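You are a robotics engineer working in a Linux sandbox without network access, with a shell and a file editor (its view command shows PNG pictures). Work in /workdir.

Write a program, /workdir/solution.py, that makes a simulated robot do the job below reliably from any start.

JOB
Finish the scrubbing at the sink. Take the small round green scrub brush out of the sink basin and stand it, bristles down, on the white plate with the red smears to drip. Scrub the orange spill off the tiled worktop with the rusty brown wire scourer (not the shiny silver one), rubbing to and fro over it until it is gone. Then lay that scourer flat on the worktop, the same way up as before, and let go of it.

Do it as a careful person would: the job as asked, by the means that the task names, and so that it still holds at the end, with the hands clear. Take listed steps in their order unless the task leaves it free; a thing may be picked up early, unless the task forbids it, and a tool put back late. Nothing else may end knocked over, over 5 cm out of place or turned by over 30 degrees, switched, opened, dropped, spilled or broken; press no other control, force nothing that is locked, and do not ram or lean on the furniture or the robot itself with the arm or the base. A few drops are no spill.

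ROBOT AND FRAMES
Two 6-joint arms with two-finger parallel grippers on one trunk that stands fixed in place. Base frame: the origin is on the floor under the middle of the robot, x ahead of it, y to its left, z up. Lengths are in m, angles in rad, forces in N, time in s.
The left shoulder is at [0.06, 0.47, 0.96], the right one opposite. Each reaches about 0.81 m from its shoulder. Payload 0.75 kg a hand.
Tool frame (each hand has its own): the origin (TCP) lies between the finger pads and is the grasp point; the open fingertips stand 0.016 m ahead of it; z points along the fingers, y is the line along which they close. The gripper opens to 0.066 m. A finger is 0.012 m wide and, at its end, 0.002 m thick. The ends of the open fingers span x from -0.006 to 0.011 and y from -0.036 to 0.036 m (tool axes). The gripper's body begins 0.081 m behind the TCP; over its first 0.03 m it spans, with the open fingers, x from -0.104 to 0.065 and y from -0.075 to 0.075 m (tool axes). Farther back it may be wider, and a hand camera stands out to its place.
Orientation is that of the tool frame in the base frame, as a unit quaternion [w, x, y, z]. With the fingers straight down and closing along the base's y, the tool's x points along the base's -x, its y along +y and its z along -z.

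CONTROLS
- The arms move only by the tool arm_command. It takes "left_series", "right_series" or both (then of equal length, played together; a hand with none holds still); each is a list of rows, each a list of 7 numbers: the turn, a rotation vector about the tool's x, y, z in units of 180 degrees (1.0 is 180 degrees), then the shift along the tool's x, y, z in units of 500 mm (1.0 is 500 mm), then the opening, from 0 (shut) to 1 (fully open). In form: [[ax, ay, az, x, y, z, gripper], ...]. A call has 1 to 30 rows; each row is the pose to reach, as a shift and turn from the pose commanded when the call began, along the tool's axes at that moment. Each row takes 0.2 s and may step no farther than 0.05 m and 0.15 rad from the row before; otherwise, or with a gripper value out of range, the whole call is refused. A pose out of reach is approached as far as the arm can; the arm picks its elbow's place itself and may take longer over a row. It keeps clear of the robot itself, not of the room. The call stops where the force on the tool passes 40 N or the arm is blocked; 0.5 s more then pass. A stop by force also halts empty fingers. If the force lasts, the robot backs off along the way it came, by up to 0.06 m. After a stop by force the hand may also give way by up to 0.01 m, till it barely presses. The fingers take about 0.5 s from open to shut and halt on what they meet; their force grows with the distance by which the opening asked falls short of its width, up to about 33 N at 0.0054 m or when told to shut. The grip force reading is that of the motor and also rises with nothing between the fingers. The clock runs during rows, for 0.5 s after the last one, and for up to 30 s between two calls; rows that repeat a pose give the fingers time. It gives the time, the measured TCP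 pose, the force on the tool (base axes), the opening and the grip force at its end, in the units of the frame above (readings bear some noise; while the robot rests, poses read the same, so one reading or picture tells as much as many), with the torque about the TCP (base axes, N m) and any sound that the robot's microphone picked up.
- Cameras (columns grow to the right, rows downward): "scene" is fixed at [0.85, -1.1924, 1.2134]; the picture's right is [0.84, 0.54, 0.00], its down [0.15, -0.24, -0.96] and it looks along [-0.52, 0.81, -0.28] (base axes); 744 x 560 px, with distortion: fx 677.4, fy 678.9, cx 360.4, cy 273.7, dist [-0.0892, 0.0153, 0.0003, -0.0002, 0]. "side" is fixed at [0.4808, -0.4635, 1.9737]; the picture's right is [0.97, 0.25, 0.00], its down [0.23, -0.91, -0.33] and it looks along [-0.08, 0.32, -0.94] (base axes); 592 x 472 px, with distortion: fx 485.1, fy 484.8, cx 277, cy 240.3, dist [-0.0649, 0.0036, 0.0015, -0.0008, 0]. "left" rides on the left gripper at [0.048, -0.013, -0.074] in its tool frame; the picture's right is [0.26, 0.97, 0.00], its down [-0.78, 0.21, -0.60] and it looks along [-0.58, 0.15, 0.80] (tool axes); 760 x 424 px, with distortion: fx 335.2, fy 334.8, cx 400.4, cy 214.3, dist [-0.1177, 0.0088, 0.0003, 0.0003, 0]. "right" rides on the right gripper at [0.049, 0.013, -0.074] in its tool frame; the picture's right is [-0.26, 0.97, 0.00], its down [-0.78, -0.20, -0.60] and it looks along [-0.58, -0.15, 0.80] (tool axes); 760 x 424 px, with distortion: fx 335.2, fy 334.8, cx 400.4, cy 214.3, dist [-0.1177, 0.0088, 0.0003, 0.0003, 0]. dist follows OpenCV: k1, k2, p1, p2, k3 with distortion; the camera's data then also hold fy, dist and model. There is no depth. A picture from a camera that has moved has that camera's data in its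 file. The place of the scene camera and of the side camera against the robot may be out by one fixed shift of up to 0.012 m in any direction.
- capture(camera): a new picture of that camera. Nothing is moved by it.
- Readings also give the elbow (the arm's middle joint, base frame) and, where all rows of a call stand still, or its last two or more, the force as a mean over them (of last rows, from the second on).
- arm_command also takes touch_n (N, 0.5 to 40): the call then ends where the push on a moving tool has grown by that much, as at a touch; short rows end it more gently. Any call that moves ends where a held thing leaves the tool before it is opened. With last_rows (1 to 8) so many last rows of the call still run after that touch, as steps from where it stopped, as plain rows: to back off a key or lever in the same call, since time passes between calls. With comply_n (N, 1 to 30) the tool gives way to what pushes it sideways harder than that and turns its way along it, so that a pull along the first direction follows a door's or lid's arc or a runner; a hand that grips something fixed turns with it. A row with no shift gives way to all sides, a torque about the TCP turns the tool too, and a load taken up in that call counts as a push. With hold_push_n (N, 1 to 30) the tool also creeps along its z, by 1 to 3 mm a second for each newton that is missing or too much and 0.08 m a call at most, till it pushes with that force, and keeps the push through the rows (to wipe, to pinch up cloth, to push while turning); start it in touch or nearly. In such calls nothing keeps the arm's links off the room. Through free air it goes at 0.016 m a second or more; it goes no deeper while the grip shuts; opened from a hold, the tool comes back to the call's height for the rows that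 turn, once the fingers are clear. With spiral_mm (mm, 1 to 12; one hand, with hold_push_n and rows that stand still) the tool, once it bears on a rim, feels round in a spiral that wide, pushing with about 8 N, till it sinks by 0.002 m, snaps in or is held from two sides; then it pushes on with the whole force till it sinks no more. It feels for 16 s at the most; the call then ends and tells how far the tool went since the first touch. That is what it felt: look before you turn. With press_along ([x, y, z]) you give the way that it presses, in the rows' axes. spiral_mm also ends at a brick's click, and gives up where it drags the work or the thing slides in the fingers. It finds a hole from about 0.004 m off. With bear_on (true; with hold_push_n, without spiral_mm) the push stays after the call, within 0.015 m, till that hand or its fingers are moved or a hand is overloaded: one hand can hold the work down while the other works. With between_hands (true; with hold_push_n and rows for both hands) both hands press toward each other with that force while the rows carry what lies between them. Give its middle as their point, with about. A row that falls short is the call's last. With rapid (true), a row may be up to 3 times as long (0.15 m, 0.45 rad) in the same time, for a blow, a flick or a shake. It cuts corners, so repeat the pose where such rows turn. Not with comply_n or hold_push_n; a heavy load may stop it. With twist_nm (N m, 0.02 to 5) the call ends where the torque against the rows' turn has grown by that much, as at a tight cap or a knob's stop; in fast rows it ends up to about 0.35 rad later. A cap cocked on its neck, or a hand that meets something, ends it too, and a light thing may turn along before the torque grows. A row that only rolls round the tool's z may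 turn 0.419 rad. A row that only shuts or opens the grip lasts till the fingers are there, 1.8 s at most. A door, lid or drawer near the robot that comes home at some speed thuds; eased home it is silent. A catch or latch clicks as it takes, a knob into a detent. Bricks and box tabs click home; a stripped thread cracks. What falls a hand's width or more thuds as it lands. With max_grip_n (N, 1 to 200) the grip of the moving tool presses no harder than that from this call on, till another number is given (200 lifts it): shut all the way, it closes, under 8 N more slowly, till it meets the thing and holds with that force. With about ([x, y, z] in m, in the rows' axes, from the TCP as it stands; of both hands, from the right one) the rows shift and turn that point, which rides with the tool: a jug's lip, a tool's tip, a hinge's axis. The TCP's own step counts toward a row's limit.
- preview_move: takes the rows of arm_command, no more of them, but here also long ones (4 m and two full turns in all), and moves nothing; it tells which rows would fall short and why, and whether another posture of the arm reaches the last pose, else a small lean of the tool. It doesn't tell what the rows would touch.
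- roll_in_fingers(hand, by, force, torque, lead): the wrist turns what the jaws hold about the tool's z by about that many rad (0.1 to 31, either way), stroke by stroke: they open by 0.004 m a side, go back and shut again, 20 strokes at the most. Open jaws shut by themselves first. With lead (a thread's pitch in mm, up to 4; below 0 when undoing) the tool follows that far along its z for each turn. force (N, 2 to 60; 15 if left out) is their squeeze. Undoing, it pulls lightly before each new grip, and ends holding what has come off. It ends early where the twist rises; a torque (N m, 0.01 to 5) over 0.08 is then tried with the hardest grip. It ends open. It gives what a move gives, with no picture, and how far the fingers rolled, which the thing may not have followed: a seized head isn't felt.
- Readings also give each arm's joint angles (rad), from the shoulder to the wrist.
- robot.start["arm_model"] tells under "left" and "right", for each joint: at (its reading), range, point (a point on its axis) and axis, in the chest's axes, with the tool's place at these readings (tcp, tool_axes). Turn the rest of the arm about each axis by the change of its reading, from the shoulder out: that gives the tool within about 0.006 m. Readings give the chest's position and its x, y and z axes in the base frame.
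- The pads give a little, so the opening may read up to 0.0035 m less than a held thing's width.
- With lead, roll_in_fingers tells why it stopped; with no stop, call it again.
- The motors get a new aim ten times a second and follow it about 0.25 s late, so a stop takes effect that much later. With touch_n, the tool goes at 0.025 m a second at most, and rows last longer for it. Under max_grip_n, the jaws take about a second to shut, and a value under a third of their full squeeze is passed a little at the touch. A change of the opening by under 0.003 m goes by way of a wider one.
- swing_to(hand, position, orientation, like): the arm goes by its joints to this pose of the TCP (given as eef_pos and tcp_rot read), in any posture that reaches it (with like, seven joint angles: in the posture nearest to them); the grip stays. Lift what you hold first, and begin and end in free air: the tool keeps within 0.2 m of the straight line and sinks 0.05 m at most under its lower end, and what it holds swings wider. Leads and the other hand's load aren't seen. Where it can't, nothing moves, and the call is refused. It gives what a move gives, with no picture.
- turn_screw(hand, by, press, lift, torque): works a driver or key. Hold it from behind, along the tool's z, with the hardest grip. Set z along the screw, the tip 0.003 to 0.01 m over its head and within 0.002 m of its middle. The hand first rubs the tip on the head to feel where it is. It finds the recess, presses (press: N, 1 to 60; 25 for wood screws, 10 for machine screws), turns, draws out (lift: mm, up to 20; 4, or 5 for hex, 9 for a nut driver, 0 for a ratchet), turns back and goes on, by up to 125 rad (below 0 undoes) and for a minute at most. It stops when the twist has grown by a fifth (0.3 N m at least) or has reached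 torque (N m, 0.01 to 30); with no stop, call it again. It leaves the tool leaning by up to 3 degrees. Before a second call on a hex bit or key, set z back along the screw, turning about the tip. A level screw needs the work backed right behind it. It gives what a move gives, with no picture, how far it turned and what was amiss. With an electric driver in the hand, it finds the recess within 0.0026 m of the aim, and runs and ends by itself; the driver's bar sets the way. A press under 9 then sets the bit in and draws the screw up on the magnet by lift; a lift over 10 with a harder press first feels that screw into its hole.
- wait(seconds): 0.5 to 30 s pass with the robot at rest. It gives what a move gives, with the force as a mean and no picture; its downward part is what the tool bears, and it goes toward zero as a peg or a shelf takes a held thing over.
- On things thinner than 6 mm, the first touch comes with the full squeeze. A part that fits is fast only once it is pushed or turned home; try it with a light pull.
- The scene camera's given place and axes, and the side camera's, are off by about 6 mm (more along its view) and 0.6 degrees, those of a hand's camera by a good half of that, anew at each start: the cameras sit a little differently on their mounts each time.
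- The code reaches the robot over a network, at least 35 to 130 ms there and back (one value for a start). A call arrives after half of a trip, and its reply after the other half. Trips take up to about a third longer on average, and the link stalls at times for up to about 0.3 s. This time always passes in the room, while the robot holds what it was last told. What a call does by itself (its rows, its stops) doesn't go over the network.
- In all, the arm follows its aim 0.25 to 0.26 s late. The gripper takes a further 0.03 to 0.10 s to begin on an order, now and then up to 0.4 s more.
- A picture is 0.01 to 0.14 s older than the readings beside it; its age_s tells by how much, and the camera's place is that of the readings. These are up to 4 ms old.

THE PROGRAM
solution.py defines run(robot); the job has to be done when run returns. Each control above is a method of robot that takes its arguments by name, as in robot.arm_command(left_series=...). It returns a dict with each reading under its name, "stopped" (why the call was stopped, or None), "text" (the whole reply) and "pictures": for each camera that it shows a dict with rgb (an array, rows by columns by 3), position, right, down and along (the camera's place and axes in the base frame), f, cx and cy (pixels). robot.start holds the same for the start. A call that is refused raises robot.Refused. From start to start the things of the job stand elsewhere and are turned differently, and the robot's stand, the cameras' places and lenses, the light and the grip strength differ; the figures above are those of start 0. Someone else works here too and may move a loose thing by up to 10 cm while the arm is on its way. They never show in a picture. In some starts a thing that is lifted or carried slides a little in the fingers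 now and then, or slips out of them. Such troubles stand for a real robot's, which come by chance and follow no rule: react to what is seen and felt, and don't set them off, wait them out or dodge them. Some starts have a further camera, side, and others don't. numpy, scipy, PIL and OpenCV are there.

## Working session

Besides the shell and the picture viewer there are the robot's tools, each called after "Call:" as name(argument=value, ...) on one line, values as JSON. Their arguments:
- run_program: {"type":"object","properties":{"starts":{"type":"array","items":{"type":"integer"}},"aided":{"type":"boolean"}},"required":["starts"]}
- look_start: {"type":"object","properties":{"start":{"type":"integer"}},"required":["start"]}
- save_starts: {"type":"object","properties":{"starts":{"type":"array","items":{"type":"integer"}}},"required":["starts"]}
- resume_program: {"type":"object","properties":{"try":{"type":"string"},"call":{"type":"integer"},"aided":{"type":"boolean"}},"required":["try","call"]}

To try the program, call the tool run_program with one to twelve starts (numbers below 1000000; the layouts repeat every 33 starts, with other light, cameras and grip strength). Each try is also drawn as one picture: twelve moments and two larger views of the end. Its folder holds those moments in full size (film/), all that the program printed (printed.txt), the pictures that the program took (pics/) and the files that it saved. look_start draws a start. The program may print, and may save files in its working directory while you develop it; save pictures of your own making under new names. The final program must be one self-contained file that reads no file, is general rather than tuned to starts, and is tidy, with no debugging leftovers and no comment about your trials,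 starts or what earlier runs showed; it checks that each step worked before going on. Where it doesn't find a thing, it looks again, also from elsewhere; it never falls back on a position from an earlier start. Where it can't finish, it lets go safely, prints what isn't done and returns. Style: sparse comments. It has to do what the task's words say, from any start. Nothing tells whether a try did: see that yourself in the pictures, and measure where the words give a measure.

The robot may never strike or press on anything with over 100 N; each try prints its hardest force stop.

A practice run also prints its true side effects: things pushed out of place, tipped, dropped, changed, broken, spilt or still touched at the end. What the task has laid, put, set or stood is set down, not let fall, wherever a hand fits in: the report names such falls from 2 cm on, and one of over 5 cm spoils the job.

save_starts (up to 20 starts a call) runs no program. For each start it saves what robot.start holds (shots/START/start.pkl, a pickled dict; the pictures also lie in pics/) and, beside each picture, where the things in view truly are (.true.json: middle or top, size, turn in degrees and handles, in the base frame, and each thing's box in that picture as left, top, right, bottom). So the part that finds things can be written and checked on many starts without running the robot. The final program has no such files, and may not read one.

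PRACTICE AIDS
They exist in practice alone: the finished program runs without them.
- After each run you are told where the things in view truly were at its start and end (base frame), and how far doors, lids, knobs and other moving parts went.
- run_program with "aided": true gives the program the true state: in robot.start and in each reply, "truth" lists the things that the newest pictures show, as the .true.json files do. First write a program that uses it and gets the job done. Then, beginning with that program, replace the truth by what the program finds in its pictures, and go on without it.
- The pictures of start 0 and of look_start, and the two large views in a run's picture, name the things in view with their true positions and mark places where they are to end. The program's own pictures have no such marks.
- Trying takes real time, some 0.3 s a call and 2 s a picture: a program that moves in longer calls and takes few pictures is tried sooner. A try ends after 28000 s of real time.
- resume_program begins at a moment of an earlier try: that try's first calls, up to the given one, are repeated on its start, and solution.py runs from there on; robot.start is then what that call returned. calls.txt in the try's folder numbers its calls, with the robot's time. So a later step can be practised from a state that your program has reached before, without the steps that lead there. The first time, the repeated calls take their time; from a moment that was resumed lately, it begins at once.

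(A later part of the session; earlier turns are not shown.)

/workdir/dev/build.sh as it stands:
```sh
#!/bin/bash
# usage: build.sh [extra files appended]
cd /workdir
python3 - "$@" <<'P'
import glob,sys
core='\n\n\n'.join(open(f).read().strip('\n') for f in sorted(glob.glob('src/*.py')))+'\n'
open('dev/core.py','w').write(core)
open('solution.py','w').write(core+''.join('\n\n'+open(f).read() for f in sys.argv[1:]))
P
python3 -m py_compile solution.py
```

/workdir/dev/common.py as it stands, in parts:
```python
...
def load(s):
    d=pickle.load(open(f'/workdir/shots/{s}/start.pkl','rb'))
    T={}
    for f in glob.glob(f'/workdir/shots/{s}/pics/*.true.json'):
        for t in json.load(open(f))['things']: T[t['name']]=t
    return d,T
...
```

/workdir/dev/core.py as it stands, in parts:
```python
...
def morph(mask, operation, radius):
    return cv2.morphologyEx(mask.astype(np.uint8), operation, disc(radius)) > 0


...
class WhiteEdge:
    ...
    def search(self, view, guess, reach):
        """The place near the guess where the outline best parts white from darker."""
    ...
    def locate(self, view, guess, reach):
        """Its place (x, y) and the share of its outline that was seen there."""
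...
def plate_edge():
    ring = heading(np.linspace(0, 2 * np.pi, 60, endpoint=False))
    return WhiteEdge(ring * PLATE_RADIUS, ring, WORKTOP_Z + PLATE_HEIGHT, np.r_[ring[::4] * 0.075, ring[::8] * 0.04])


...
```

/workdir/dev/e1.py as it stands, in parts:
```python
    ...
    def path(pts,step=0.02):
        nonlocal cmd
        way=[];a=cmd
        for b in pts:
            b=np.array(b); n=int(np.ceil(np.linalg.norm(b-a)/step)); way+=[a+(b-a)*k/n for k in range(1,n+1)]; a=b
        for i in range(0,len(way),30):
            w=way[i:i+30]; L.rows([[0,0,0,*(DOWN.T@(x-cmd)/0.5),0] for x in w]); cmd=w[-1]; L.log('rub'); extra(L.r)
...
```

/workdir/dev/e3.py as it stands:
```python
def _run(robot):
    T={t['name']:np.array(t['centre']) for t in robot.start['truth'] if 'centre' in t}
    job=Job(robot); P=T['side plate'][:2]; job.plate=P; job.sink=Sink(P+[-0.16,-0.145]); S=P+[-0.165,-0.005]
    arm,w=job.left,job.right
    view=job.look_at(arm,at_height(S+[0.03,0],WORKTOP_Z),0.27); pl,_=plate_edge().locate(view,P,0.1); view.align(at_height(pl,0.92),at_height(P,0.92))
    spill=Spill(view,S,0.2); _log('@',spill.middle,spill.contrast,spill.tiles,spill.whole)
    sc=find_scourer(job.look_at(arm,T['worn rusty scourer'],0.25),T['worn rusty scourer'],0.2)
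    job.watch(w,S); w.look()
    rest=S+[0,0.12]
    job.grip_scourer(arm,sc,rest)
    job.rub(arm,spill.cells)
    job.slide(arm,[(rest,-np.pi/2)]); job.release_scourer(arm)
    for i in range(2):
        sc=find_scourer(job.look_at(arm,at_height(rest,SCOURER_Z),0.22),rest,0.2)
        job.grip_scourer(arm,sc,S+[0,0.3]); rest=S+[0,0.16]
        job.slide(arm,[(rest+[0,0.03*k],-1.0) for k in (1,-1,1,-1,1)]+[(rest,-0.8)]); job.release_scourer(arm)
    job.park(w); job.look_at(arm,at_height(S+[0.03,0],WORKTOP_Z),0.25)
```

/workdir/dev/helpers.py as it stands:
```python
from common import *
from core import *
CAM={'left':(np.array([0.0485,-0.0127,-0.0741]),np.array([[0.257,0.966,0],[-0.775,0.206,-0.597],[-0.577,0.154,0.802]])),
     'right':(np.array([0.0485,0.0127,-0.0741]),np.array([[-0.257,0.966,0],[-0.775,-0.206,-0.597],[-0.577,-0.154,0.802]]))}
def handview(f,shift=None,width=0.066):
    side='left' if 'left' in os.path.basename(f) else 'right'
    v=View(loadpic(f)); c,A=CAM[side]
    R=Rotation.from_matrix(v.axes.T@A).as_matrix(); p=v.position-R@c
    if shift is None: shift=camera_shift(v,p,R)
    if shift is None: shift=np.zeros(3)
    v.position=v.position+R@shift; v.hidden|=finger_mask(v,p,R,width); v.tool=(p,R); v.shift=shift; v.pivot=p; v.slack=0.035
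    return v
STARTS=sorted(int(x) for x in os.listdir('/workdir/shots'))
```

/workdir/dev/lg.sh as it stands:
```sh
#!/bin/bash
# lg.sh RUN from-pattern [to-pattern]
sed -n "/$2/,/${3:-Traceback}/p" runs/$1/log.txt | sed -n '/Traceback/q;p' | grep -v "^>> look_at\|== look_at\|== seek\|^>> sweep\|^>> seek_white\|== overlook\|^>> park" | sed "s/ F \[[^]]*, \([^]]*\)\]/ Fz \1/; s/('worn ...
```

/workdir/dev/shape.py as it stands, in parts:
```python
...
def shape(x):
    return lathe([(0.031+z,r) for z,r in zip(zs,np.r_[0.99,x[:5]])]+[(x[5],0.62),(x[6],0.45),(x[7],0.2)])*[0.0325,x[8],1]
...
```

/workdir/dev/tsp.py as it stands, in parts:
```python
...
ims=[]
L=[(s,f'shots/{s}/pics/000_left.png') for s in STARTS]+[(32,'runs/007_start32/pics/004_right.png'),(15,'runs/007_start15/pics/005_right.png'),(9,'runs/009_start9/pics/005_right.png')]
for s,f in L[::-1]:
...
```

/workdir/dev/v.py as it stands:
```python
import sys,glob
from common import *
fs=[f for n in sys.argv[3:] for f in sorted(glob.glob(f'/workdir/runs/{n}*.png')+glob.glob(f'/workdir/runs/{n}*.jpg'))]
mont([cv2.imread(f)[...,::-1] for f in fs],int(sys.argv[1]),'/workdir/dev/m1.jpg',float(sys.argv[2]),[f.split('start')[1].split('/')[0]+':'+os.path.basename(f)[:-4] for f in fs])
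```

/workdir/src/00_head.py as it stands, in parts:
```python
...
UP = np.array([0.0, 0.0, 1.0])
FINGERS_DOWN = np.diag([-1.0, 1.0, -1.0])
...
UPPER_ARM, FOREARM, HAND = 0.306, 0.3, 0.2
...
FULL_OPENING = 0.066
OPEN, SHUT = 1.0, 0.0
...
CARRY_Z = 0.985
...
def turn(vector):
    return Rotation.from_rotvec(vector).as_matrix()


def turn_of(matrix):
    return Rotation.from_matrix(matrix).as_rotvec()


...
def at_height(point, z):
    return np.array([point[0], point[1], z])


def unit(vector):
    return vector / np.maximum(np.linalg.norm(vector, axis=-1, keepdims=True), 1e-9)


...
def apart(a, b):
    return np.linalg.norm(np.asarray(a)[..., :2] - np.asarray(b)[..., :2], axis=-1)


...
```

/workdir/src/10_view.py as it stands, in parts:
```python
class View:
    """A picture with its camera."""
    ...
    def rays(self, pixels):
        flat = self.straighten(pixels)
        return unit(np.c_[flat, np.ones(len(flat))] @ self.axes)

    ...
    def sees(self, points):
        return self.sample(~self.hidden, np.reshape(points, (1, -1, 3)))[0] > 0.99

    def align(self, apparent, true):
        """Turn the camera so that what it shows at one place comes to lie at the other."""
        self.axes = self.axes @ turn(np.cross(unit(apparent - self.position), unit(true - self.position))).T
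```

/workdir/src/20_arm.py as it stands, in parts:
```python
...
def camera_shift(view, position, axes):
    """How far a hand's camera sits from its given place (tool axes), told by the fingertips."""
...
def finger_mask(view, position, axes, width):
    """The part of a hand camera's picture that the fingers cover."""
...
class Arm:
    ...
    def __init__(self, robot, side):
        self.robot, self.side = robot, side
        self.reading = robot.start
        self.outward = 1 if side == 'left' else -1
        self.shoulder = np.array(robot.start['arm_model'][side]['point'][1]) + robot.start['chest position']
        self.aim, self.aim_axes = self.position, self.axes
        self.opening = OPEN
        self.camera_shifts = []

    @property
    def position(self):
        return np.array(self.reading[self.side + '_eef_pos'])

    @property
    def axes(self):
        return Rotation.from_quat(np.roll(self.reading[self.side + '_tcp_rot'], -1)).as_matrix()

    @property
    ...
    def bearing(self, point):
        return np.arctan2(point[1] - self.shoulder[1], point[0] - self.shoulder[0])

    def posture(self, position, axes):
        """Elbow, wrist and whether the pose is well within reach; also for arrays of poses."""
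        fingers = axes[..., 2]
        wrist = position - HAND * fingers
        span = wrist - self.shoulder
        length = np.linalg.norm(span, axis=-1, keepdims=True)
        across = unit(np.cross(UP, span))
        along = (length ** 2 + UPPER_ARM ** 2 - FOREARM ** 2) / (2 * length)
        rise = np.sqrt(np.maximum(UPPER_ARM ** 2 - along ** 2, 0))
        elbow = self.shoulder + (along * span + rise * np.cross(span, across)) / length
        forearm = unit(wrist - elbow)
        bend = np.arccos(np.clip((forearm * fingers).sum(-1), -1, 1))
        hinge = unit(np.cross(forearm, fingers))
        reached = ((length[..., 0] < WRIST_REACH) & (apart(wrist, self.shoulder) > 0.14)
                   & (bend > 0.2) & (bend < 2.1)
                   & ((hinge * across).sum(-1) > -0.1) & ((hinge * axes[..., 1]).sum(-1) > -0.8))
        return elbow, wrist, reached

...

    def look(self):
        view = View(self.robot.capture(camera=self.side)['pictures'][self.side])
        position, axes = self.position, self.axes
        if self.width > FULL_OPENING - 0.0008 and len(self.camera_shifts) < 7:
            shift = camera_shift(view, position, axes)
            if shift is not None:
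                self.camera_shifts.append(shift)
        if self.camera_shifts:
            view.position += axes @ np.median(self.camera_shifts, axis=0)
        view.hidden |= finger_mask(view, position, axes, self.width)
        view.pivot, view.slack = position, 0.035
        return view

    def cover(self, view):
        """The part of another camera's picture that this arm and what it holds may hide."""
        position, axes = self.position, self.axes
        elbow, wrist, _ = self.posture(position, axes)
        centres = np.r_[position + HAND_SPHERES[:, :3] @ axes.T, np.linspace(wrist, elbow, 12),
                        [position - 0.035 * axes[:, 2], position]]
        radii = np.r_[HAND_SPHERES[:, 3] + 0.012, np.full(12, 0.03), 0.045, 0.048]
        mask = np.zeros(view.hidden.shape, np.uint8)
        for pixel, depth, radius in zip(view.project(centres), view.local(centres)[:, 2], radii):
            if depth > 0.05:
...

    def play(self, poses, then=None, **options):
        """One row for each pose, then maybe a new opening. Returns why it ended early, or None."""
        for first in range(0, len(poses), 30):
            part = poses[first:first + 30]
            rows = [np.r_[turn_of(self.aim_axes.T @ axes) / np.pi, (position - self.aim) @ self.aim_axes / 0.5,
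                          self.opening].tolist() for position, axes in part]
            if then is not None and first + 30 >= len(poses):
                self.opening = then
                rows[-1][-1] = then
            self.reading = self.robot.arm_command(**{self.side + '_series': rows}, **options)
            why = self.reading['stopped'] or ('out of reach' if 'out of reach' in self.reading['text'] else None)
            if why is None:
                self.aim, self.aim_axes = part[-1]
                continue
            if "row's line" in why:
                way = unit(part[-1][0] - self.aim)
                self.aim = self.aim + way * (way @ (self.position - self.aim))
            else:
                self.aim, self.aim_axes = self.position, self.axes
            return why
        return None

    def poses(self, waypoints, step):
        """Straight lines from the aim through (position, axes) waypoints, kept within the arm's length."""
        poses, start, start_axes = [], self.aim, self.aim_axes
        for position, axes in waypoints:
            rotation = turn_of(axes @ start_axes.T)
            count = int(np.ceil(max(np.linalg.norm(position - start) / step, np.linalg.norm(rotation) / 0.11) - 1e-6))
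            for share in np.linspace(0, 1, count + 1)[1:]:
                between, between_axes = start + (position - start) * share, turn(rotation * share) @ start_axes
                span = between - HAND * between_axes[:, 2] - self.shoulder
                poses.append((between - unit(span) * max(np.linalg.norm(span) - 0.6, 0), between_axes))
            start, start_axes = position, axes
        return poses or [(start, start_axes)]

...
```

View /workdir/dev/m1.jpg

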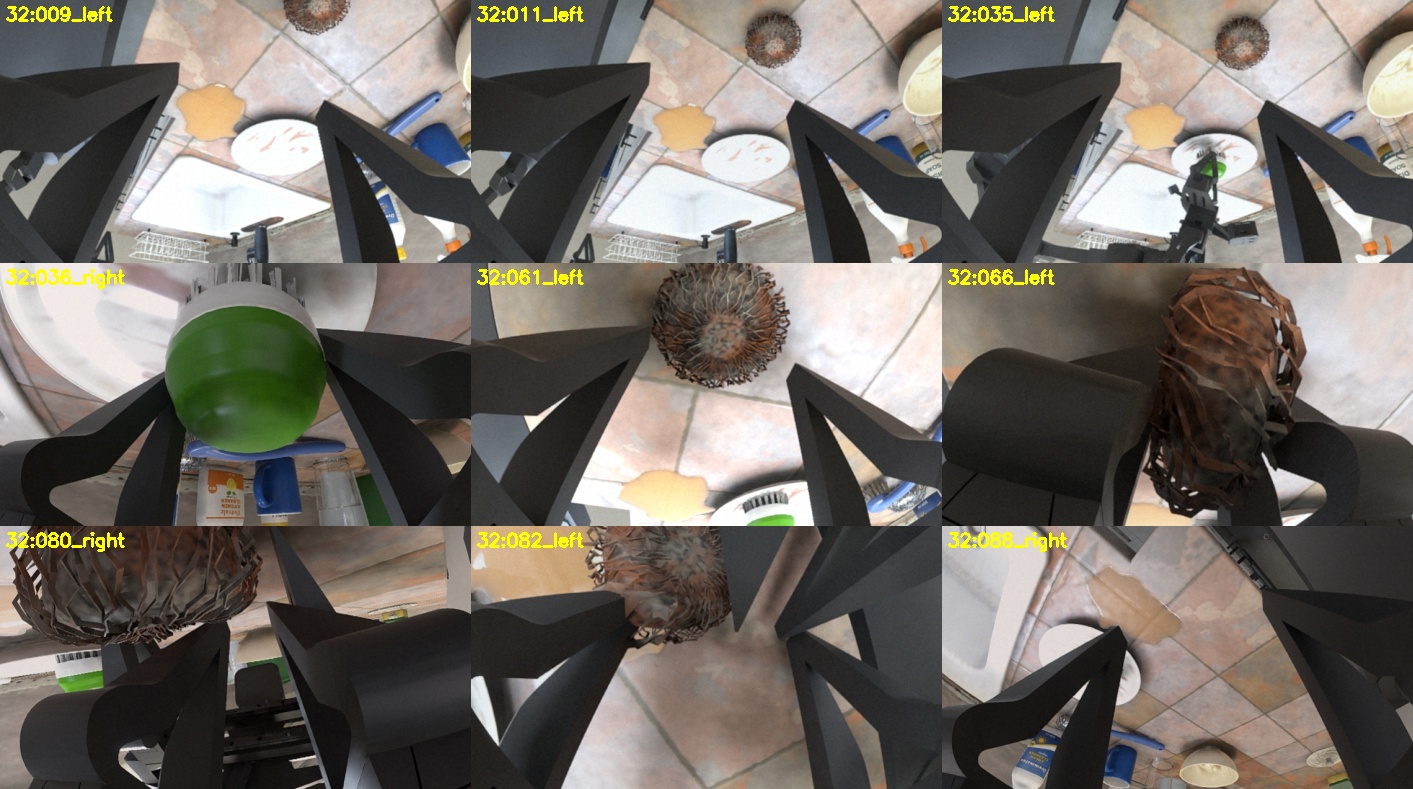

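```bash
cd /workdir && cat > dev/grips.py <<'P'
import re,glob,numpy as np
for f in sorted(glob.glob('/workdir/runs/0*/log.txt')):
    L=open(f).read().split('\n'); S=None; prev=None; out=None
    for l in L:
        m=re.match(r"#\d+ l n\d+ t([\d.]+) (\[.*?\]) <y(-?\d+).*F (\[.*?\]) w ([\d.]+) ([\d.]+)",l)
        s=re.search(r"'worn rusty', (\[.*?\])",l)
        if s:
            S=np.array(eval(s.group(1)))
            if out: print(out,'-> after',((S-cur[1])*1000).round(),'Sz',S[2],'w',cur[4]); out=None
        if m:
            cur=(float(m[1]),np.array(eval(m[2])),int(m[3]),eval(m[4]),float(m[5]),float(m[6]))
            if prev and prev[4]>0.042 and cur[4]<0.04 and cur[1][2]<0.95 and cur[1][2]>0.9 and S is not None:
                a=np.radians(prev[2]); d=S-prev[1]; tx=-(d[0]*np.cos(a)+d[1]*np.sin(a)); ty=-d[0]*np.sin(a)+d[1]*np.cos(a)
                out=f"{f.split('/')[3]} t{prev[0]} z{prev[1][2]} Fz{prev[3][2]} land{prev[4]} off x{tx*1000:.0f} y{ty*1000:.0f} Sz{S[2]} w{cur[4]} {cur[5]}N"
            prev=cur
P
python3 dev/grips.py; python3 -c "import mujoco" 2>&1 | tail -1
```

```text
011_start9 t11.7 z0.9334 Fz8.8 land0.0659 off x-1 y-4 Sz0.919 w0.0073 11.6N -> after [  8.   6. -18.] Sz 0.917 w 0.0073
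011_start9 t26.4 z0.9278 Fz9.4 land0.0659 off x-1 y-2 Sz0.919 w0.0205 26.4N -> after [ 3.  1. -9.] Sz 0.918 w 0.0205
011_start9 t43.4 z0.9243 Fz5.6 land0.0659 off x-0 y-2 Sz0.918 w0.0184 30.2N -> after [ 5.  1. -4.] Sz 0.919 w 0.0184
011_start9 t65.4 z0.9304 Fz-2.9 land0.0659 off x-35 y-15 Sz0.921 w0.0 24.7N -> after [ 30.  28. -10.] Sz 0.921 w 0.0
012_start9 t50.7 z0.9282 Fz6.1 land0.0513 off x-7 y-0 Sz0.918 w0.0375 9.1N -> after [ 5.  6. -9.] Sz 0.919 w 0.0375
013_start14 t42.5 z0.9298 Fz11.6 land0.066 off x-1 y2 Sz0.919 w0.0384 10.7N -> after [  0.   2. -10.] Sz 0.918 w 0.0343
015_start22 t17.5 z0.9311 Fz10.8 land0.066 off x4 y-1 Sz0.92 w0.0379 10.6N -> after [ -5.   0. -11.] Sz 0.919 w 0.0379
015_start9 t18.7 z0.9261 Fz11.1 land0.0659 off x1 y-3 Sz0.92 w0.02 27.5N -> after [-0. -3. -6.] Sz 0.919 w 0.02
015_start9 t56.6 z0.9373 Fz5.7 land0.0448 off x23 y2 Sz0.954 w0.0348 4.5N -> after [ -5.   5. -14.] Sz 0.923 w 0.0348
016_start22 t21.0 z0.9602 Fz6.6 land0.066 off x4 y2 Sz0.92 w0.0173 29.3N -> after [  3.   4. -12.] Sz 0.918 w 0.0144
016_start9 t20.5 z0.9616 Fz6.4 land0.0659 off x2 y5 Sz0.92 w0.0149 30.3N -> after [  4.   3. -13.] Sz 0.918 w 0.0146
021_start32 t71.6 z0.9228 Fz23.6 land0.0655 off x5 y-1 Sz0.92 w0.0161 28.4N -> after [-4.  0. 16.] Sz 0.936 w 0.0161
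```

```bash
cd /workdir && dev/lg.sh 021_start9 '>> survey' | grep -v "^#[0-9]* [lr] n[123] .*w .06" | sed 's/ S\[.*//; s/ lag [^]]*\]//' | cut -c1-100; python3 dev/v.py 3 0.55 021_start9/pics/{004,007,010,030,039,063,072,074,079}_
```

```text
>> survey
#1 l n6 t1.8 [.3128 .4686 1.0773] <y-0 t-0 l-0> Fz 5.5 w .0659 .1  
>> find_sink chain .3
#2 pic side B[.501 -.174 .723] 27.0)
   == locate ([.397 -.0263] 1)
#3 r n11 t4.9 [.3275 -.0805 1.1131] <y52 t0 l0> Fz -13.1 w .0659 .1  
#4 pic right B[.501 -.174 .723] 27.0)
   == locate ([.4132 -.0331] .6613)
   == find_sink View
   == locate ([.5986 .1109] .7333)
   == spill [.4204 .0973] contrast .38 2862 False
>> overlook
#6 pic right B[.501 -.174 .723] 27.0)
   == locate ([.6221 .1336] .5667)
   == spill [.4166 .1055] contrast .35 3109 True
>> do
>> seek ()
#7 pic side B[.501 -.174 .723] 27.0)
#8 r n10 t9.2 [.495 -.2636 .9961] <y102 t-5 l-0> Fz -6.6 w .0659 .1  
#9 pic right B[.501 -.174 .723] 27.0)
   == find_brush Brush{middle=[.5221 -.1978 .7106] yaw=.4785 misfit=.2535 share=1}
>> choose Brush{middle=[.5221 -.1978 .7106] yaw=.4785 misfit=.2535 share=1}
   == plan_brush_grip (inf None
   == plan_brush_grip (6.489 <y30 t-10 l10> -.6917)
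   == choose (right False)
>> pick right Brush{middle=[.5221 -.1978 .7106] yaw=.4785 misfit=.2535 share=1} [.4472 -.0711 .915]
   == plan_brush_grip (6.489 <y30 t-10 l10> -.6917)
#10 r n19 t14.3 [.5284 -.2095 .7987] <y30 t-10 l11> Fz 2.5 w .0659 .0  
#11 pic right B[.501 -.174 .723] 27.0)
   == find_brush Brush{middle=[.5036 -.1816 .7099] yaw=.5492 misfit=.3426 share=1}
#12 r n4 t16.0 [.5231 -.1812 .7638] <y31 t-10 l10> Fz 4.3 w .0659 .0  
#15 pic right B[.501 -.174 .723] 27.0)
   == find_brush Brush{middle=[.5014 -.1779 .7146] yaw=.5541 misfit=.374 share=1}
#19 pic right B[.501 -.174 .723] 27.0)
   == find_brush Brush{middle=[.5017 -.1779 .7153] yaw=.5582 misfit=.3473 share=1}
#23 r n1 t24.4 [.5061 -.175 .7168] <y31 t-10 l10> Fz 7.9 w .0578 33.0 {'then': .0} 
   == pick <y-9 t-10 l10>
>> carry right [.4472 -.0711 .915] <y-9 t-10 l10>
#24 r n21 t29.2 [.4505 -.0738 .9881] <y-9 t-10 l10> Fz -7.3 w .057 30.5  
#25 r n2 t30.2 [.45 -.0698 .973] <y-9 t-10 l10> Fz 5.1 w .057 30.7  
>> put right .915
#26 pic right B[.445 -.072 .982] -10.0)
#27 r n19 t33.1 [.4492 -.0704 .9394] <y-9 t-10 l9> Fz -5.7 w .0562 27.6 {'touch_n': 5} row 12: touch
#28 r n9 t34.2 [.4495 -.0699 .9401] <y-9 t-10 l10> Fz 1.2 w .0562 27.8 {'touch_n': 5} row 2: touch
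>> let_go right
#30 r n6 t36.9 [.4572 -.0836 1.0083] <y-9 t-10 l10> Fz -8.0 w .0659 .2  
>> seek ([.4472 -.0711 .943])
#31 r n15 t40.7 [.3109 -.4716 1.0792] <y0 t-1 l1> Fz 4.0 w .0659 .1  
#32 l n16 t44.7 [.3788 .0 1.0566] <y-54 t17 l0> Fz -12.2 w .0659 .0  
#33 pic left B[.44 -.069 .942] -20.0)
   == find_brush None
   == find_brush Brush{middle=[.4354 -.0562 .932] yaw=-.2011 misfit=.2877 share=1}
>> choose Brush{middle=[.4354 -.0562 .932] yaw=-.2011 misfit=.2877 share=1}
   == plan_brush_grip (.4569 <y-20 t30 l0> -.1971)
   == plan_brush_grip (.4084 <y-7 t15 l0> .9247)
   == choose (left True)
>> pick left Brush{middle=[.4354 -.0562 .932] yaw=-.2011 misfit=.2877 share=1} [.6221 .1336 .908]
   == plan_brush_grip (.4569 <y-20 t30 l0> -.1971)
#34 l n6 t47.2 [.3853 -.0371 .998] <y-20 t30 l0> Fz 3.8 w .0659 .1  
#35 pic left B[.44 -.069 .942] -20.0)
   == find_brush Brush{middle=[.4461 -.0529 .9291] yaw=2.802 misfit=.3024 share=1}
#38 pic left B[.44 -.069 .942] -20.0)
   == find_brush Brush{middle=[.4465 -.0557 .932] yaw=-.2382 misfit=.4054 share=1}
#40 pic left B[.44 -.069 .942] -20.0)
   == find_brush Brush{middle=[.4474 -.0561 .9327] yaw=-.2408 misfit=.3866 share=1}
#42 l n1 t53.1 [.45 -.0587 .9332] <y-19 t30 l0> Fz .7 w .0556 33.1 {'then': .0} 
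   == pick <y-31 t30 l0>
>> carry left [.6221 .1336 .908] <y-31 t30 l0>
#43 l n12 t56.5 [.6225 .1312 .9782] <y-31 t29 l-0> Fz -2.2 w .0559 32.8  
#44 l n1 t57.2 [.6244 .1324 .9597] <y-31 t29 l-0> Fz 4.5 w .0559 32.8  
#45 l n1 t58.0 [.6248 .1324 .9583] <y-31 t29 l0> Fz -4.3 w .0559 33.4  
#46 l n1 t58.9 [.6248 .1337 .9581] <y-31 t29 l0> Fz .4 w .0559 33.1  
>> centre_over_plate left <y-31 t30 l0>
>> overlook
#47 r n13 t62.0 [.2704 -.1051 1.1031] <y51 t17 l0> Fz -5.8 w .0659 .1  
#48 pic right B[.619 .127 .96] -29.0)
   == locate ([.5815 .1225] .5833)
   == find_brush None
>> carry left [.5815 .1225 .908] <y-31 t30 l0>
#49 l n2 t63.3 [.5846 .1221 .9558] <y-31 t27 l0> Fz 2.9 w .0559 33.2  
#50 l n1 t64.1 [.5835 .121 .9657] <y-31 t30 l-0> Fz 2.3 w .0559 33.2  
>> overlook
#52 pic right B[.577 .114 .968] -30.0)
   == locate ([.5815 .1222] .6)
   == find_brush None
>> put left .908
#53 pic left B[.577 .114 .968] -30.0)
#54 l n30 t69.3 [.5834 .1204 .9378] <y-31 t32 l-0> Fz 2.4 w .0559 33.5 {'touch_n': 5} row 18: touch
#55 l n11 t70.3 [.5836 .1202 .9378] <y-31 t32 l-0> Fz -1.5 w .0559 33.3 {'touch_n': 5} row 2: touch
>> let_go left
#57 l n6 t73.0 [.554 .1383 .9849] <y-31 t31 l-0> Fz .4 w .0659 .0  
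>> stands
>> find_plate
#58 r n13 t76.3 [.3059 -.4743 1.0857] <y0 t1 l1> Fz -2.3 w .0659 .1  
#59 l n5 t77.9 [.5053 .1569 1.0481] <y-33 t11 l-0> Fz -10.1 w .0659 .1  
#60 pic left B[.578 .111 .936] -27.0)
   == locate ([.778 -.0733] .4)
#61 l n5 t79.7 [.5639 .0509 1.0408] <y-37 t39 l0> Fz -3.4 w .0659 .1  
#62 pic left B[.578 .111 .936] -27.0)
   == locate ([.7566 -.0821] .3167)
#64 pic left B[.578 .111 .936] -27.0)
   == locate ([.7485 -.0849] .3333)
#65 l n8 t83.2 [.4658 .1849 1.047] <y-42 t-8 l-0> Fz -5.4 w .0659 .0  
#66 pic left B[.578 .111 .936] -27.0)
   == locate ([.5414 .1264] .6333)
#68 pic left B[.578 .111 .936] -27.0)
   == locate ([.7747 -.0721] .3833)
#69 l n6 t86.9 [.5836 .0415 1.0289] <y-37 t39 l-0> Fz 5.1 w .0659 .0  
#70 pic left B[.578 .111 .936] -27.0)
   == locate ([.7556 -.0823] .3167)
#71 l n4 t88.6 [.5048 .0892 1.0189] <y-39 t15 l0> Fz 6.0 w .0659 .0  
#72 pic left B[.578 .111 .936] -27.0)
   == locate ([.5293 .1277] .4333)
#74 pic left B[.578 .111 .936] -27.0)
   == locate ([.7658 -.071] .4)
#75 l n6 t92.2 [.5736 .0453 1.0276] <y-38 t39 l0> Fz -5.5 w .0659 .1  
#76 pic left B[.578 .111 .936] -27.0)
   == locate ([.7523 -.0818] .3)
!! seek_white the plate was not found
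!! find_plate the plate was not found
!! stands the plate was not found
!! do the plate was not found
```

View /workdir/dev/m1.jpg

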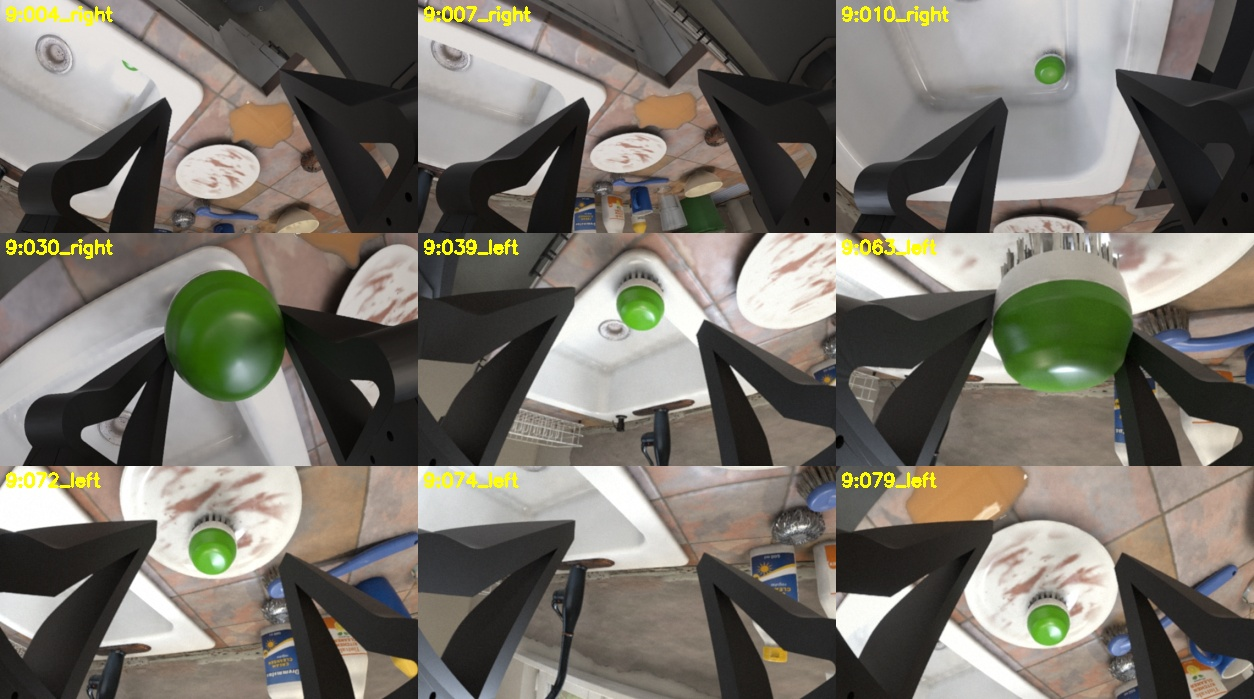

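```bash
cd /workdir && python3 - <<'P'
def sub(f,a,b):
    s=open(f).read(); assert a in s,(f,a); open(f,'w').write(s.replace(a,b,1))
sub('src/10_view.py','''    def align(self''','''    def square_up(self):
        """Correct the camera's turn by the room's straight edges, which run along the base's axes."""
        grey = cv2.GaussianBlur(cv2.cvtColor(self.rgb, cv2.COLOR_RGB2GRAY), (0, 0), 0.8)
        lines = cv2.createLineSegmentDetector(scale=0.7, quant=1.2).detect(grey)[0]
        if lines is None:
            return
        ends = lines.reshape(-1, 2, 2)
        lengths = np.linalg.norm(ends[:, 0] - ends[:, 1], axis=1)
        columns, rows = np.clip(ends.mean(1), 0, np.subtract(grey.shape[::-1], 1)).astype(int).T
        usable = (lengths > 18) & ~morph(self.hidden, cv2.MORPH_DILATE, 10)[rows, columns]
        if usable.sum() < 6:
            return
        normals = unit(np.cross(self.rays(ends[usable, 0]), self.rays(ends[usable, 1])))
        noise = 0.006 + 0.5 / lengths[usable]

        def misfit(rotation):
            return np.abs(normals @ np.swapaxes(turn(rotation), -1, -2)).min(-1) / noise

        trials = np.array(list(itertools.product(np.linspace(-3, 3, 13) * self.slack, repeat=3)))
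        support = (np.exp(-0.5 * misfit(trials) ** 2) * lengths[usable] / 40).sum(1)
        start = trials[np.argmax(support - 0.5 * ((trials / self.slack) ** 2).sum(1))]
        fit = least_squares(lambda rotation: np.r_[np.tanh(misfit(rotation) / 1.5) * 1.5, rotation / self.slack], start)
        self.axes = self.axes @ turn(fit.x).T
        self.position = self.pivot + turn(fit.x) @ (self.position - self.pivot)
        self.slack = min(self.slack, 0.006 + 1.5 / np.linalg.svd(fit.jac, compute_uv=False)[-1])
        self.fix = fit.x

    def align(self''')
P
dev/build.sh dev/dbg.py; cat > dev/tsq.py <<'P'
from helpers import *
import time
L=[(s,f'/workdir/shots/{s}/pics/000_left.png') for s in STARTS]
for r in ('021_start9','021_start32','009_start9','009_start0','007_start15','007_start32','007_start9'):
    L+=[(int(r.split('start')[1]),f) for f in sorted(glob.glob(f'/workdir/runs/{r}/pics/*[th].png')) if '/000_' not in f]
E=[]
for s,f in L:
    d,T=load(s); P=np.array(T['side plate']['centre'][:2]); v=handview(f)
    if v.sees(plate_edge().points+at_height(P,0)).mean()<0.6 or v.position[2]<0.99: continue
    a,sa=plate_edge().locate(v,P,0.15); t=time.time(); v.fix=np.zeros(3); v.square_up(); t=time.time()-t
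    b,sb=plate_edge().locate(v,P,0.15)
    E.append(np.r_[a-P,b-P,sa,sb,v.slack])
    if 'runs' in f or apart(b,P)>0.018: print(f[14:].replace('/pics',''),((a-P)*1000).round(),'%.2f'%sa,((b-P)*1000).round(),'%.2f'%sb,np.degrees(v.fix).round(1),'%.3f'%v.slack)
E=np.array(E); print(len(E),t,'rms',np.sqrt((E[:,:4]**2).mean(0)).round(4),'med',np.median(np.abs(E),0).round(4))
P
cd dev; python3 tsq.py
```

```text
021_start9/004_right.png [49. -8.] 0.73 [4. 5.] 1.00 [3.4 4.7 2.1] 0.018
021_start9/007_right.png [76. 16.] 0.58 [4. 8.] 1.00 [3.4 5.4 0.6] 0.016
021_start9/057_right.png [  79. -107.] 0.23 [4. 5.] 0.93 [3.1 5.1 0.7] 0.017
021_start9/062_right.png [32.  4.] 0.60 [5. 6.] 0.93 [3.3 5.2 0.7] 0.017
021_start9/072_left.png [-15.   5.] 0.57 [2. 7.] 0.60 [ 1.5 -4.4 -2. ] 0.016
021_start9/079_left.png [-11.   6.] 0.67 [4. 7.] 0.47 [ 1.2 -3.6 -1.8] 0.016
021_start9/081_left.png [-15.   5.] 0.47 [2. 5.] 0.72 [ 1.1 -3.8 -2.1] 0.016
021_start9/088_left.png [-7.  7.] 0.55 [1. 7.] 0.78 [ 1.3 -4.  -2.2] 0.016
021_start32/005_right.png [-22.   6.] 0.80 [-2.  0.] 0.78 [-2.  -3.1 -0.3] 0.016
021_start32/009_left.png [-23.  12.] 0.55 [1. 7.] 0.68 [-0.8 -3.3  2.2] 0.016
021_start32/011_left.png [-29.  14.] 0.60 [ 1. 10.] 0.70 [-0.4 -3.7  2.3] 0.016
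021_start32/035_left.png [58. 39.] 0.30 [3. 6.] 0.58 [-1.  -3.8  2.3] 0.017
021_start32/049_right.png [-14.  -2.] 0.68 [-4. -2.] 0.65 [-0.6 -3.  -0. ] 0.017
021_start32/053_left.png [-26.   7.] 0.60 [ 2. 13.] 0.88 [ 0.5 -4.1  2.5] 0.016
009_start9/005_right.png [31.  0.] 0.42 [1. 7.] 0.60 [2.9 5.3 1.9] 0.017
009_start9/007_right.png [39. -8.] 0.68 [3. 4.] 1.00 [3.8 5.  1.3] 0.017
009_start9/008_right.png [39. -8.] 0.70 [1. 1.] 1.00 [3.6 5.1 1.3] 0.017
009_start0/005_right.png [-21.  17.] 0.90 [ 2. -1.] 0.92 [ 0.3 -0.9 -5.9] 0.016
009_start0/006_right.png [-21.  16.] 0.90 [ 1. -6.] 0.95 [-0.4 -1.  -6. ] 0.015
009_start0/014_right.png [2. 5.] 0.75 [ 5. -0.] 0.73 [ 1.5  0.  -5.9] 0.019
009_start0/046_right.png [-4.  0.] 0.77 [ 4. -2.] 0.77 [ 1.7 -0.5 -5.5] 0.029
007_start15/005_right.png [-23.  20.] 1.00 [-11.   0.] 1.00 [-0.9 -0.3 -3.4] 0.016
007_start15/007_right.png [12. 78.] 0.37 [ 3. 80.] 0.28 [2.5 2.  0.5] 0.024
007_start32/004_right.png [-21.   5.] 0.90 [-3.  2.] 0.85 [-1.7 -2.8 -0.3] 0.018
007_start9/004_right.png [31. -8.] 0.60 [4. 4.] 1.00 [3.  4.8 1.9] 0.018
40 0.04271650314331055 rms [0.0292 0.0248 0.0036 0.0137] med [0.0213 0.0092 0.0028 0.0037 0.5917 0.6833 0.0165]
```

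```bash
cd /workdir/dev && cat > tsq2.py <<'P'
from helpers import *
for r in sys.argv[1:]:
  for side in ('left','right'):
    for f in sorted(glob.glob(f'/workdir/runs/{r}/pics/*{side}.png')):
        v=handview(f); v.fix=None; v.square_up()
        if v.fix is None or v.slack>0.024: continue
        p,R=v.tool; b=np.arctan2(p[1]-(0.47 if side=='left' else -0.47),p[0]-0.06)
        y,l,t=np.degrees(Rotation.from_matrix(R@FINGERS_DOWN).as_euler('ZXY'))
        print(r[-3:],os.path.basename(f)[:5],'sw%4.0f t%3.0f'%(y-np.degrees(b),-t),'tool',np.degrees(v.fix@R).round(1),'arm',np.degrees(v.fix@turn(UP*b)).round(1),'%.3f'%v.slack)
P
python3 tsq2.py 021_start32 016_start9 016_start22 020_start9
```

```text
t32 000_l sw  61 t -0 tool [ 1.2 -3.8 -2.2] arm [ 2.7 -2.9  2.1] 0.016
t32 009_l sw -20 t 12 tool [-3.3 -1.8 -1.6] arm [ 2.1 -2.7  2.2] 0.016
t32 011_l sw -21 t 11 tool [-3.7 -1.6 -1.6] arm [ 2.6 -2.7  2.3] 0.016
t32 035_l sw -20 t 12 tool [-3.6 -2.2 -1.6] arm [ 2.2 -3.2  2.3] 0.017
t32 053_l sw   3 t -5 tool [-3.  -2.6 -2.8] arm [ 3.4 -2.3  2.5] 0.016
t32 055_l sw -45 t -1 tool [-4.1 -0.6 -1.3] arm [ 2.5 -3.3  1.2] 0.019
t32 061_l sw -47 t  0 tool [-4.2 -0.3 -1.4] arm [ 2.6 -3.3  1.4] 0.023
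t32 066_l sw -46 t  2 tool [ 0.5  0.1 -0.4] arm [-0.3  0.4  0.3] 0.021
t32 000_r sw  54 t -1 tool [ 2.9  2.1 -0.1] arm [-3.4 -1.1  0.2] 0.015
t32 005_r sw  -4 t -6 tool [ 3.4 -1.3  0.7] arm [-3.6 -1.1 -0.3] 0.016
t32 036_r sw  -0 t 20 tool [ 2.8 -2.6 -2.2] arm [-3.4 -2.5  1.1] 0.021
t32 049_r sw  -2 t  9 tool [ 2.4 -1.9 -0.3] arm [-2.5 -1.8 -0. ] 0.017
t32 080_r sw -12 t 56 tool [ 3.7 -0.  -1.5] arm [-3.3  0.7 -2.2] 0.020
t32 088_r sw  -3 t -1 tool [ 3.3 -1.4  0.9] arm [-3.4 -1.2 -0.8] 0.015
t32 091_r sw  29 t 27 tool [ 2.7  0.1 -1.8] arm [-2.9 -1.4  0.3] 0.016
rt9 000_l sw  26 t -0 tool [-2.  -3.4  2.2] arm [ 3.2 -2.2 -2.2] 0.017
rt9 002_l sw   3 t -5 tool [-2.7 -2.2  1.7] arm [ 2.7 -2.  -1.9] 0.017
rt9 004_l sw   3 t -6 tool [-2.7 -2.7  2.4] arm [ 2.6 -2.6 -2.7] 0.016
rt9 013_l sw -60 t -1 tool [-3.6  1.5  3.5] arm [ 3.  -2.4 -3.6] 0.016
rt9 019_l sw -61 t  0 tool [-3.2  1.8  3.8] arm [ 3.2 -2.  -3.8] 0.018
rt9 023_l sw -61 t  0 tool [4.2 3.2 2.2] arm [ 0.8  5.3 -2.1] 0.020
rt9 000_r sw -63 t -0 tool [-2.2  5.3 -2.4] arm [5.7 0.5 2.4] 0.016
rt9 007_r sw  -8 t 12 tool [-6.1  0.8 -0.1] arm [6.  0.  1.4] 0.016
t22 000_l sw  49 t -0 tool [-0.2 -2.7 -0.2] arm [ 2.2 -1.6  0.1] 0.016
t22 002_l sw   3 t -6 tool [-1.8 -1.1 -0.8] arm [ 1.9 -1.   0.6] 0.018
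t22 004_l sw   2 t -7 tool [-2.5 -1.  -0.7] arm [ 2.6 -0.9  0.4] 0.017
t22 013_l sw -68 t -0 tool [-1.4  1.1 -0.2] arm [ 1.6 -0.9  0.2] 0.021
t22 000_r sw -61 t -0 tool [-1.1  0.9  2.4] arm [ 1.3 -0.5 -2.4] 0.019
t22 007_r sw  -8 t 11 tool [-1.7 -0.1  2.7] arm [ 2.1 -0.4 -2.4] 0.016
rt9 057_l sw 107 t-22 tool [ 2.1 -2.5  3.5] arm [ 3.3 -2.4 -2.5] 0.019
rt9 061_l sw 107 t-22 tool [ 2.1 -1.4  2.8] arm [ 2.2 -2.5 -1.8] 0.019
```

```bash
cd /workdir && cat > dev/ed.py <<'P'
import re
def sub(f,a,b):
    f='/workdir/'+f; s=open(f).read(); assert a in s,(f,a); open(f,'w').write(s.replace(a,b,1))
def func(f,name,new):
    """Replace a def (top level or method) by new text."""
    f='/workdir/'+f; s=open(f).read()
    m=re.search(r'^( *)def '+name+r'\(.*?(?=\n+(?:^\1(?:def |@)|^(?:def |class )|\Z))',s,re.S|re.M); assert m,(f,name)
    rest=s[m.end():]
    open(f,'w').write(s[:m.start()]+new.strip('\n')+(rest if new else rest.lstrip('\n')))
P
cd dev && python3 - <<'P'
from ed import *
func('src/10_view.py','square_up','''
    def correct(self, rotation):
        self.axes = self.axes @ turn(rotation).T
        self.position = self.pivot + turn(rotation) @ (self.position - self.pivot)

    def square_up(self):
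        """Correct the camera's turn by the room's edges, which run along the base's axes; None if too few."""
        grey = cv2.GaussianBlur(cv2.cvtColor(self.rgb, cv2.COLOR_RGB2GRAY), (0, 0), 0.8)
        lines = cv2.createLineSegmentDetector(scale=0.7, quant=1.2).detect(grey)[0]
        ends = np.zeros((0, 2, 2)) if lines is None else lines.reshape(-1, 2, 2)
        lengths = np.linalg.norm(ends[:, 0] - ends[:, 1], axis=1)
        columns, rows = np.clip(ends.mean(1), 0, np.subtract(grey.shape[::-1], 1)).astype(int).T
        usable = (lengths > 18) & ~morph(self.hidden, cv2.MORPH_DILATE, 10)[rows, columns]
        if usable.sum() < 12:
            return None
        normals, lengths = unit(np.cross(self.rays(ends[usable, 0]), self.rays(ends[usable, 1]))), lengths[usable]

        def misfit(rotation):
            return np.abs(normals @ np.swapaxes(turn(rotation), -1, -2)).min(-1) / (0.006 + 0.5 / lengths)

        trials = np.array(list(itertools.product(np.linspace(-3, 3, 13) * self.slack, repeat=3)))
        support = np.exp(-0.5 * misfit(trials) ** 2) @ lengths / 40 - 0.5 * ((trials / self.slack) ** 2).sum(1)
        if support.max() < 8:
            return None
        rotation = least_squares(lambda x: np.r_[1.5 * np.tanh(misfit(x) / 1.5), x / self.slack],
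                                 trials[np.argmax(support)]).x
        self.correct(rotation)
        return rotation
''')
func('src/10_view.py','align','')
A='src/20_arm.py'
sub(A,'''        self.aim, self.aim_axes = self.position, self.axes
        self.opening = OPEN
        self.camera_shifts = []
''','''        self.aim, self.commanded_axes = self.position, self.read_axes
        self.opening = OPEN
        self.camera_shifts, self.skews = [], []
        self.calibrate(View(robot.start['pictures'][side]))
''')
sub(A,'''    def axes(self):
        return Rotation.from_quat(np.roll(self.reading[self.side + '_tcp_rot'], -1)).as_matrix()
''','''    def read_axes(self):
        return Rotation.from_quat(np.roll(self.reading[self.side + '_tcp_rot'], -1)).as_matrix()

    @property
    def axes(self):
        return turn(self.skew(self.position)) @ self.read_axes

    @property
    def aim_axes(self):
        return turn(self.skew(self.aim)) @ self.commanded_axes
''')
sub(A,'''    def posture(self, position, axes):
        """Elbow, wrist and whether the pose is well within reach; also for arrays of poses."""
        fingers = axes[..., 2]
''','''    def skew(self, position):
        """The hand's true turn against its readings, which stays the same in the arm's own plane."""
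        roll, pitch, yaw = np.median(self.skews, axis=0) if self.skews else np.zeros(3)
        across = unit(np.cross(UP, position - self.shoulder))
        return roll * np.cross(across, UP) + pitch * across + yaw * UP

    def posture(self, position, axes):
        """Elbow, wrist and whether the pose is well within reach; also for arrays of poses."""
        fingers = unit(axes[..., 2] - np.cross(self.skew(position), axes[..., 2]))
''')
func(A,'look','''
    def look(self):
        return self.calibrate(View(self.robot.capture(camera=self.side)['pictures'][self.side]))

    def calibrate(self, view):
        position, axes = self.position, self.read_axes
        wide_open = self.width > FULL_OPENING - 0.0008
        shift = camera_shift(view, position, axes) if wide_open and len(self.camera_shifts) < 7 else None
        if shift is not None:
            self.camera_shifts.append(shift)
        if self.camera_shifts:
            view.position += axes @ np.median(self.camera_shifts, axis=0)
        view.hidden |= finger_mask(view, position, axes, self.width)
        view.pivot, view.slack = position, 0.018 if len(self.skews) > 2 else 0.04
        skew = self.skew(position)
        view.correct(skew)
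        rotation = view.square_up() if wide_open and position[2] > CARRY_Z else None
        if rotation is not None:
            self.skews.append((skew + rotation) @ turn(UP * self.bearing(position)))
        view.slack = 0.018
        return view
''')
func(A,'play','''
    def play(self, poses, then=None, **options):
        """One row for each pose, then maybe a new opening. Returns why it ended early, or None."""
        for first in range(0, len(poses), 30):
            part = [(position, turn(-self.skew(position)) @ axes) for position, axes in poses[first:first + 30]]
            rows = [np.r_[turn_of(self.commanded_axes.T @ axes) / np.pi, (position - self.aim) @ self.commanded_axes / 0.5,
                          self.opening].tolist() for position, axes in part]
            if then is not None and first + 30 >= len(poses):
                self.opening = rows[-1][-1] = then
            self.reading = self.robot.arm_command(**{self.side + '_series': rows}, **options)
            why = self.reading['stopped'] or ('out of reach' if 'out of reach' in self.reading['text'] else None)
            if why is None:
                self.aim, self.commanded_axes = part[-1]
                continue
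            if "row's line" in why:
                way = unit(part[-1][0] - self.aim)
                self.aim = self.aim + way * (way @ (self.position - self.aim))
            else:
                self.aim, self.commanded_axes = self.position, self.read_axes
            return why
        return None
''')
sub(A,'''                span = between - HAND * between_axes[:, 2] - self.shoulder
''','''                span = self.posture(between, between_axes)[1] - self.shoulder
''')
P
cd .. && grep -h "touch\|stopped" runs/021_start32/log.txt | head -0; grep -rho "stopped in row[^\"]*" runs/00*/printed.txt runs/00*/log.txt 2>/dev/null | sort | uniq | awk 'length>100' | head -5
```

```text
stopped in row 1 (left hand): the force on the tool passed its limit at 40 N (the readings are from after the stop); the commanded pose is now the measured one
stopped in row 15 (left hand): the held thing left the tool; the commanded pose is now the measured one
stopped in row 15 (left hand): the held thing left the tool; the commanded pose is now the measured one']
stopped in row 21 (left hand): the force on the tool changed by as much as was asked; the commanded pose now lies on the row's line, as far along as the tool got
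stopped in row 6 (left hand): the force on the tool changed by as much as was asked; the commanded pose now lies on the row's line, as far along as the tool got
```

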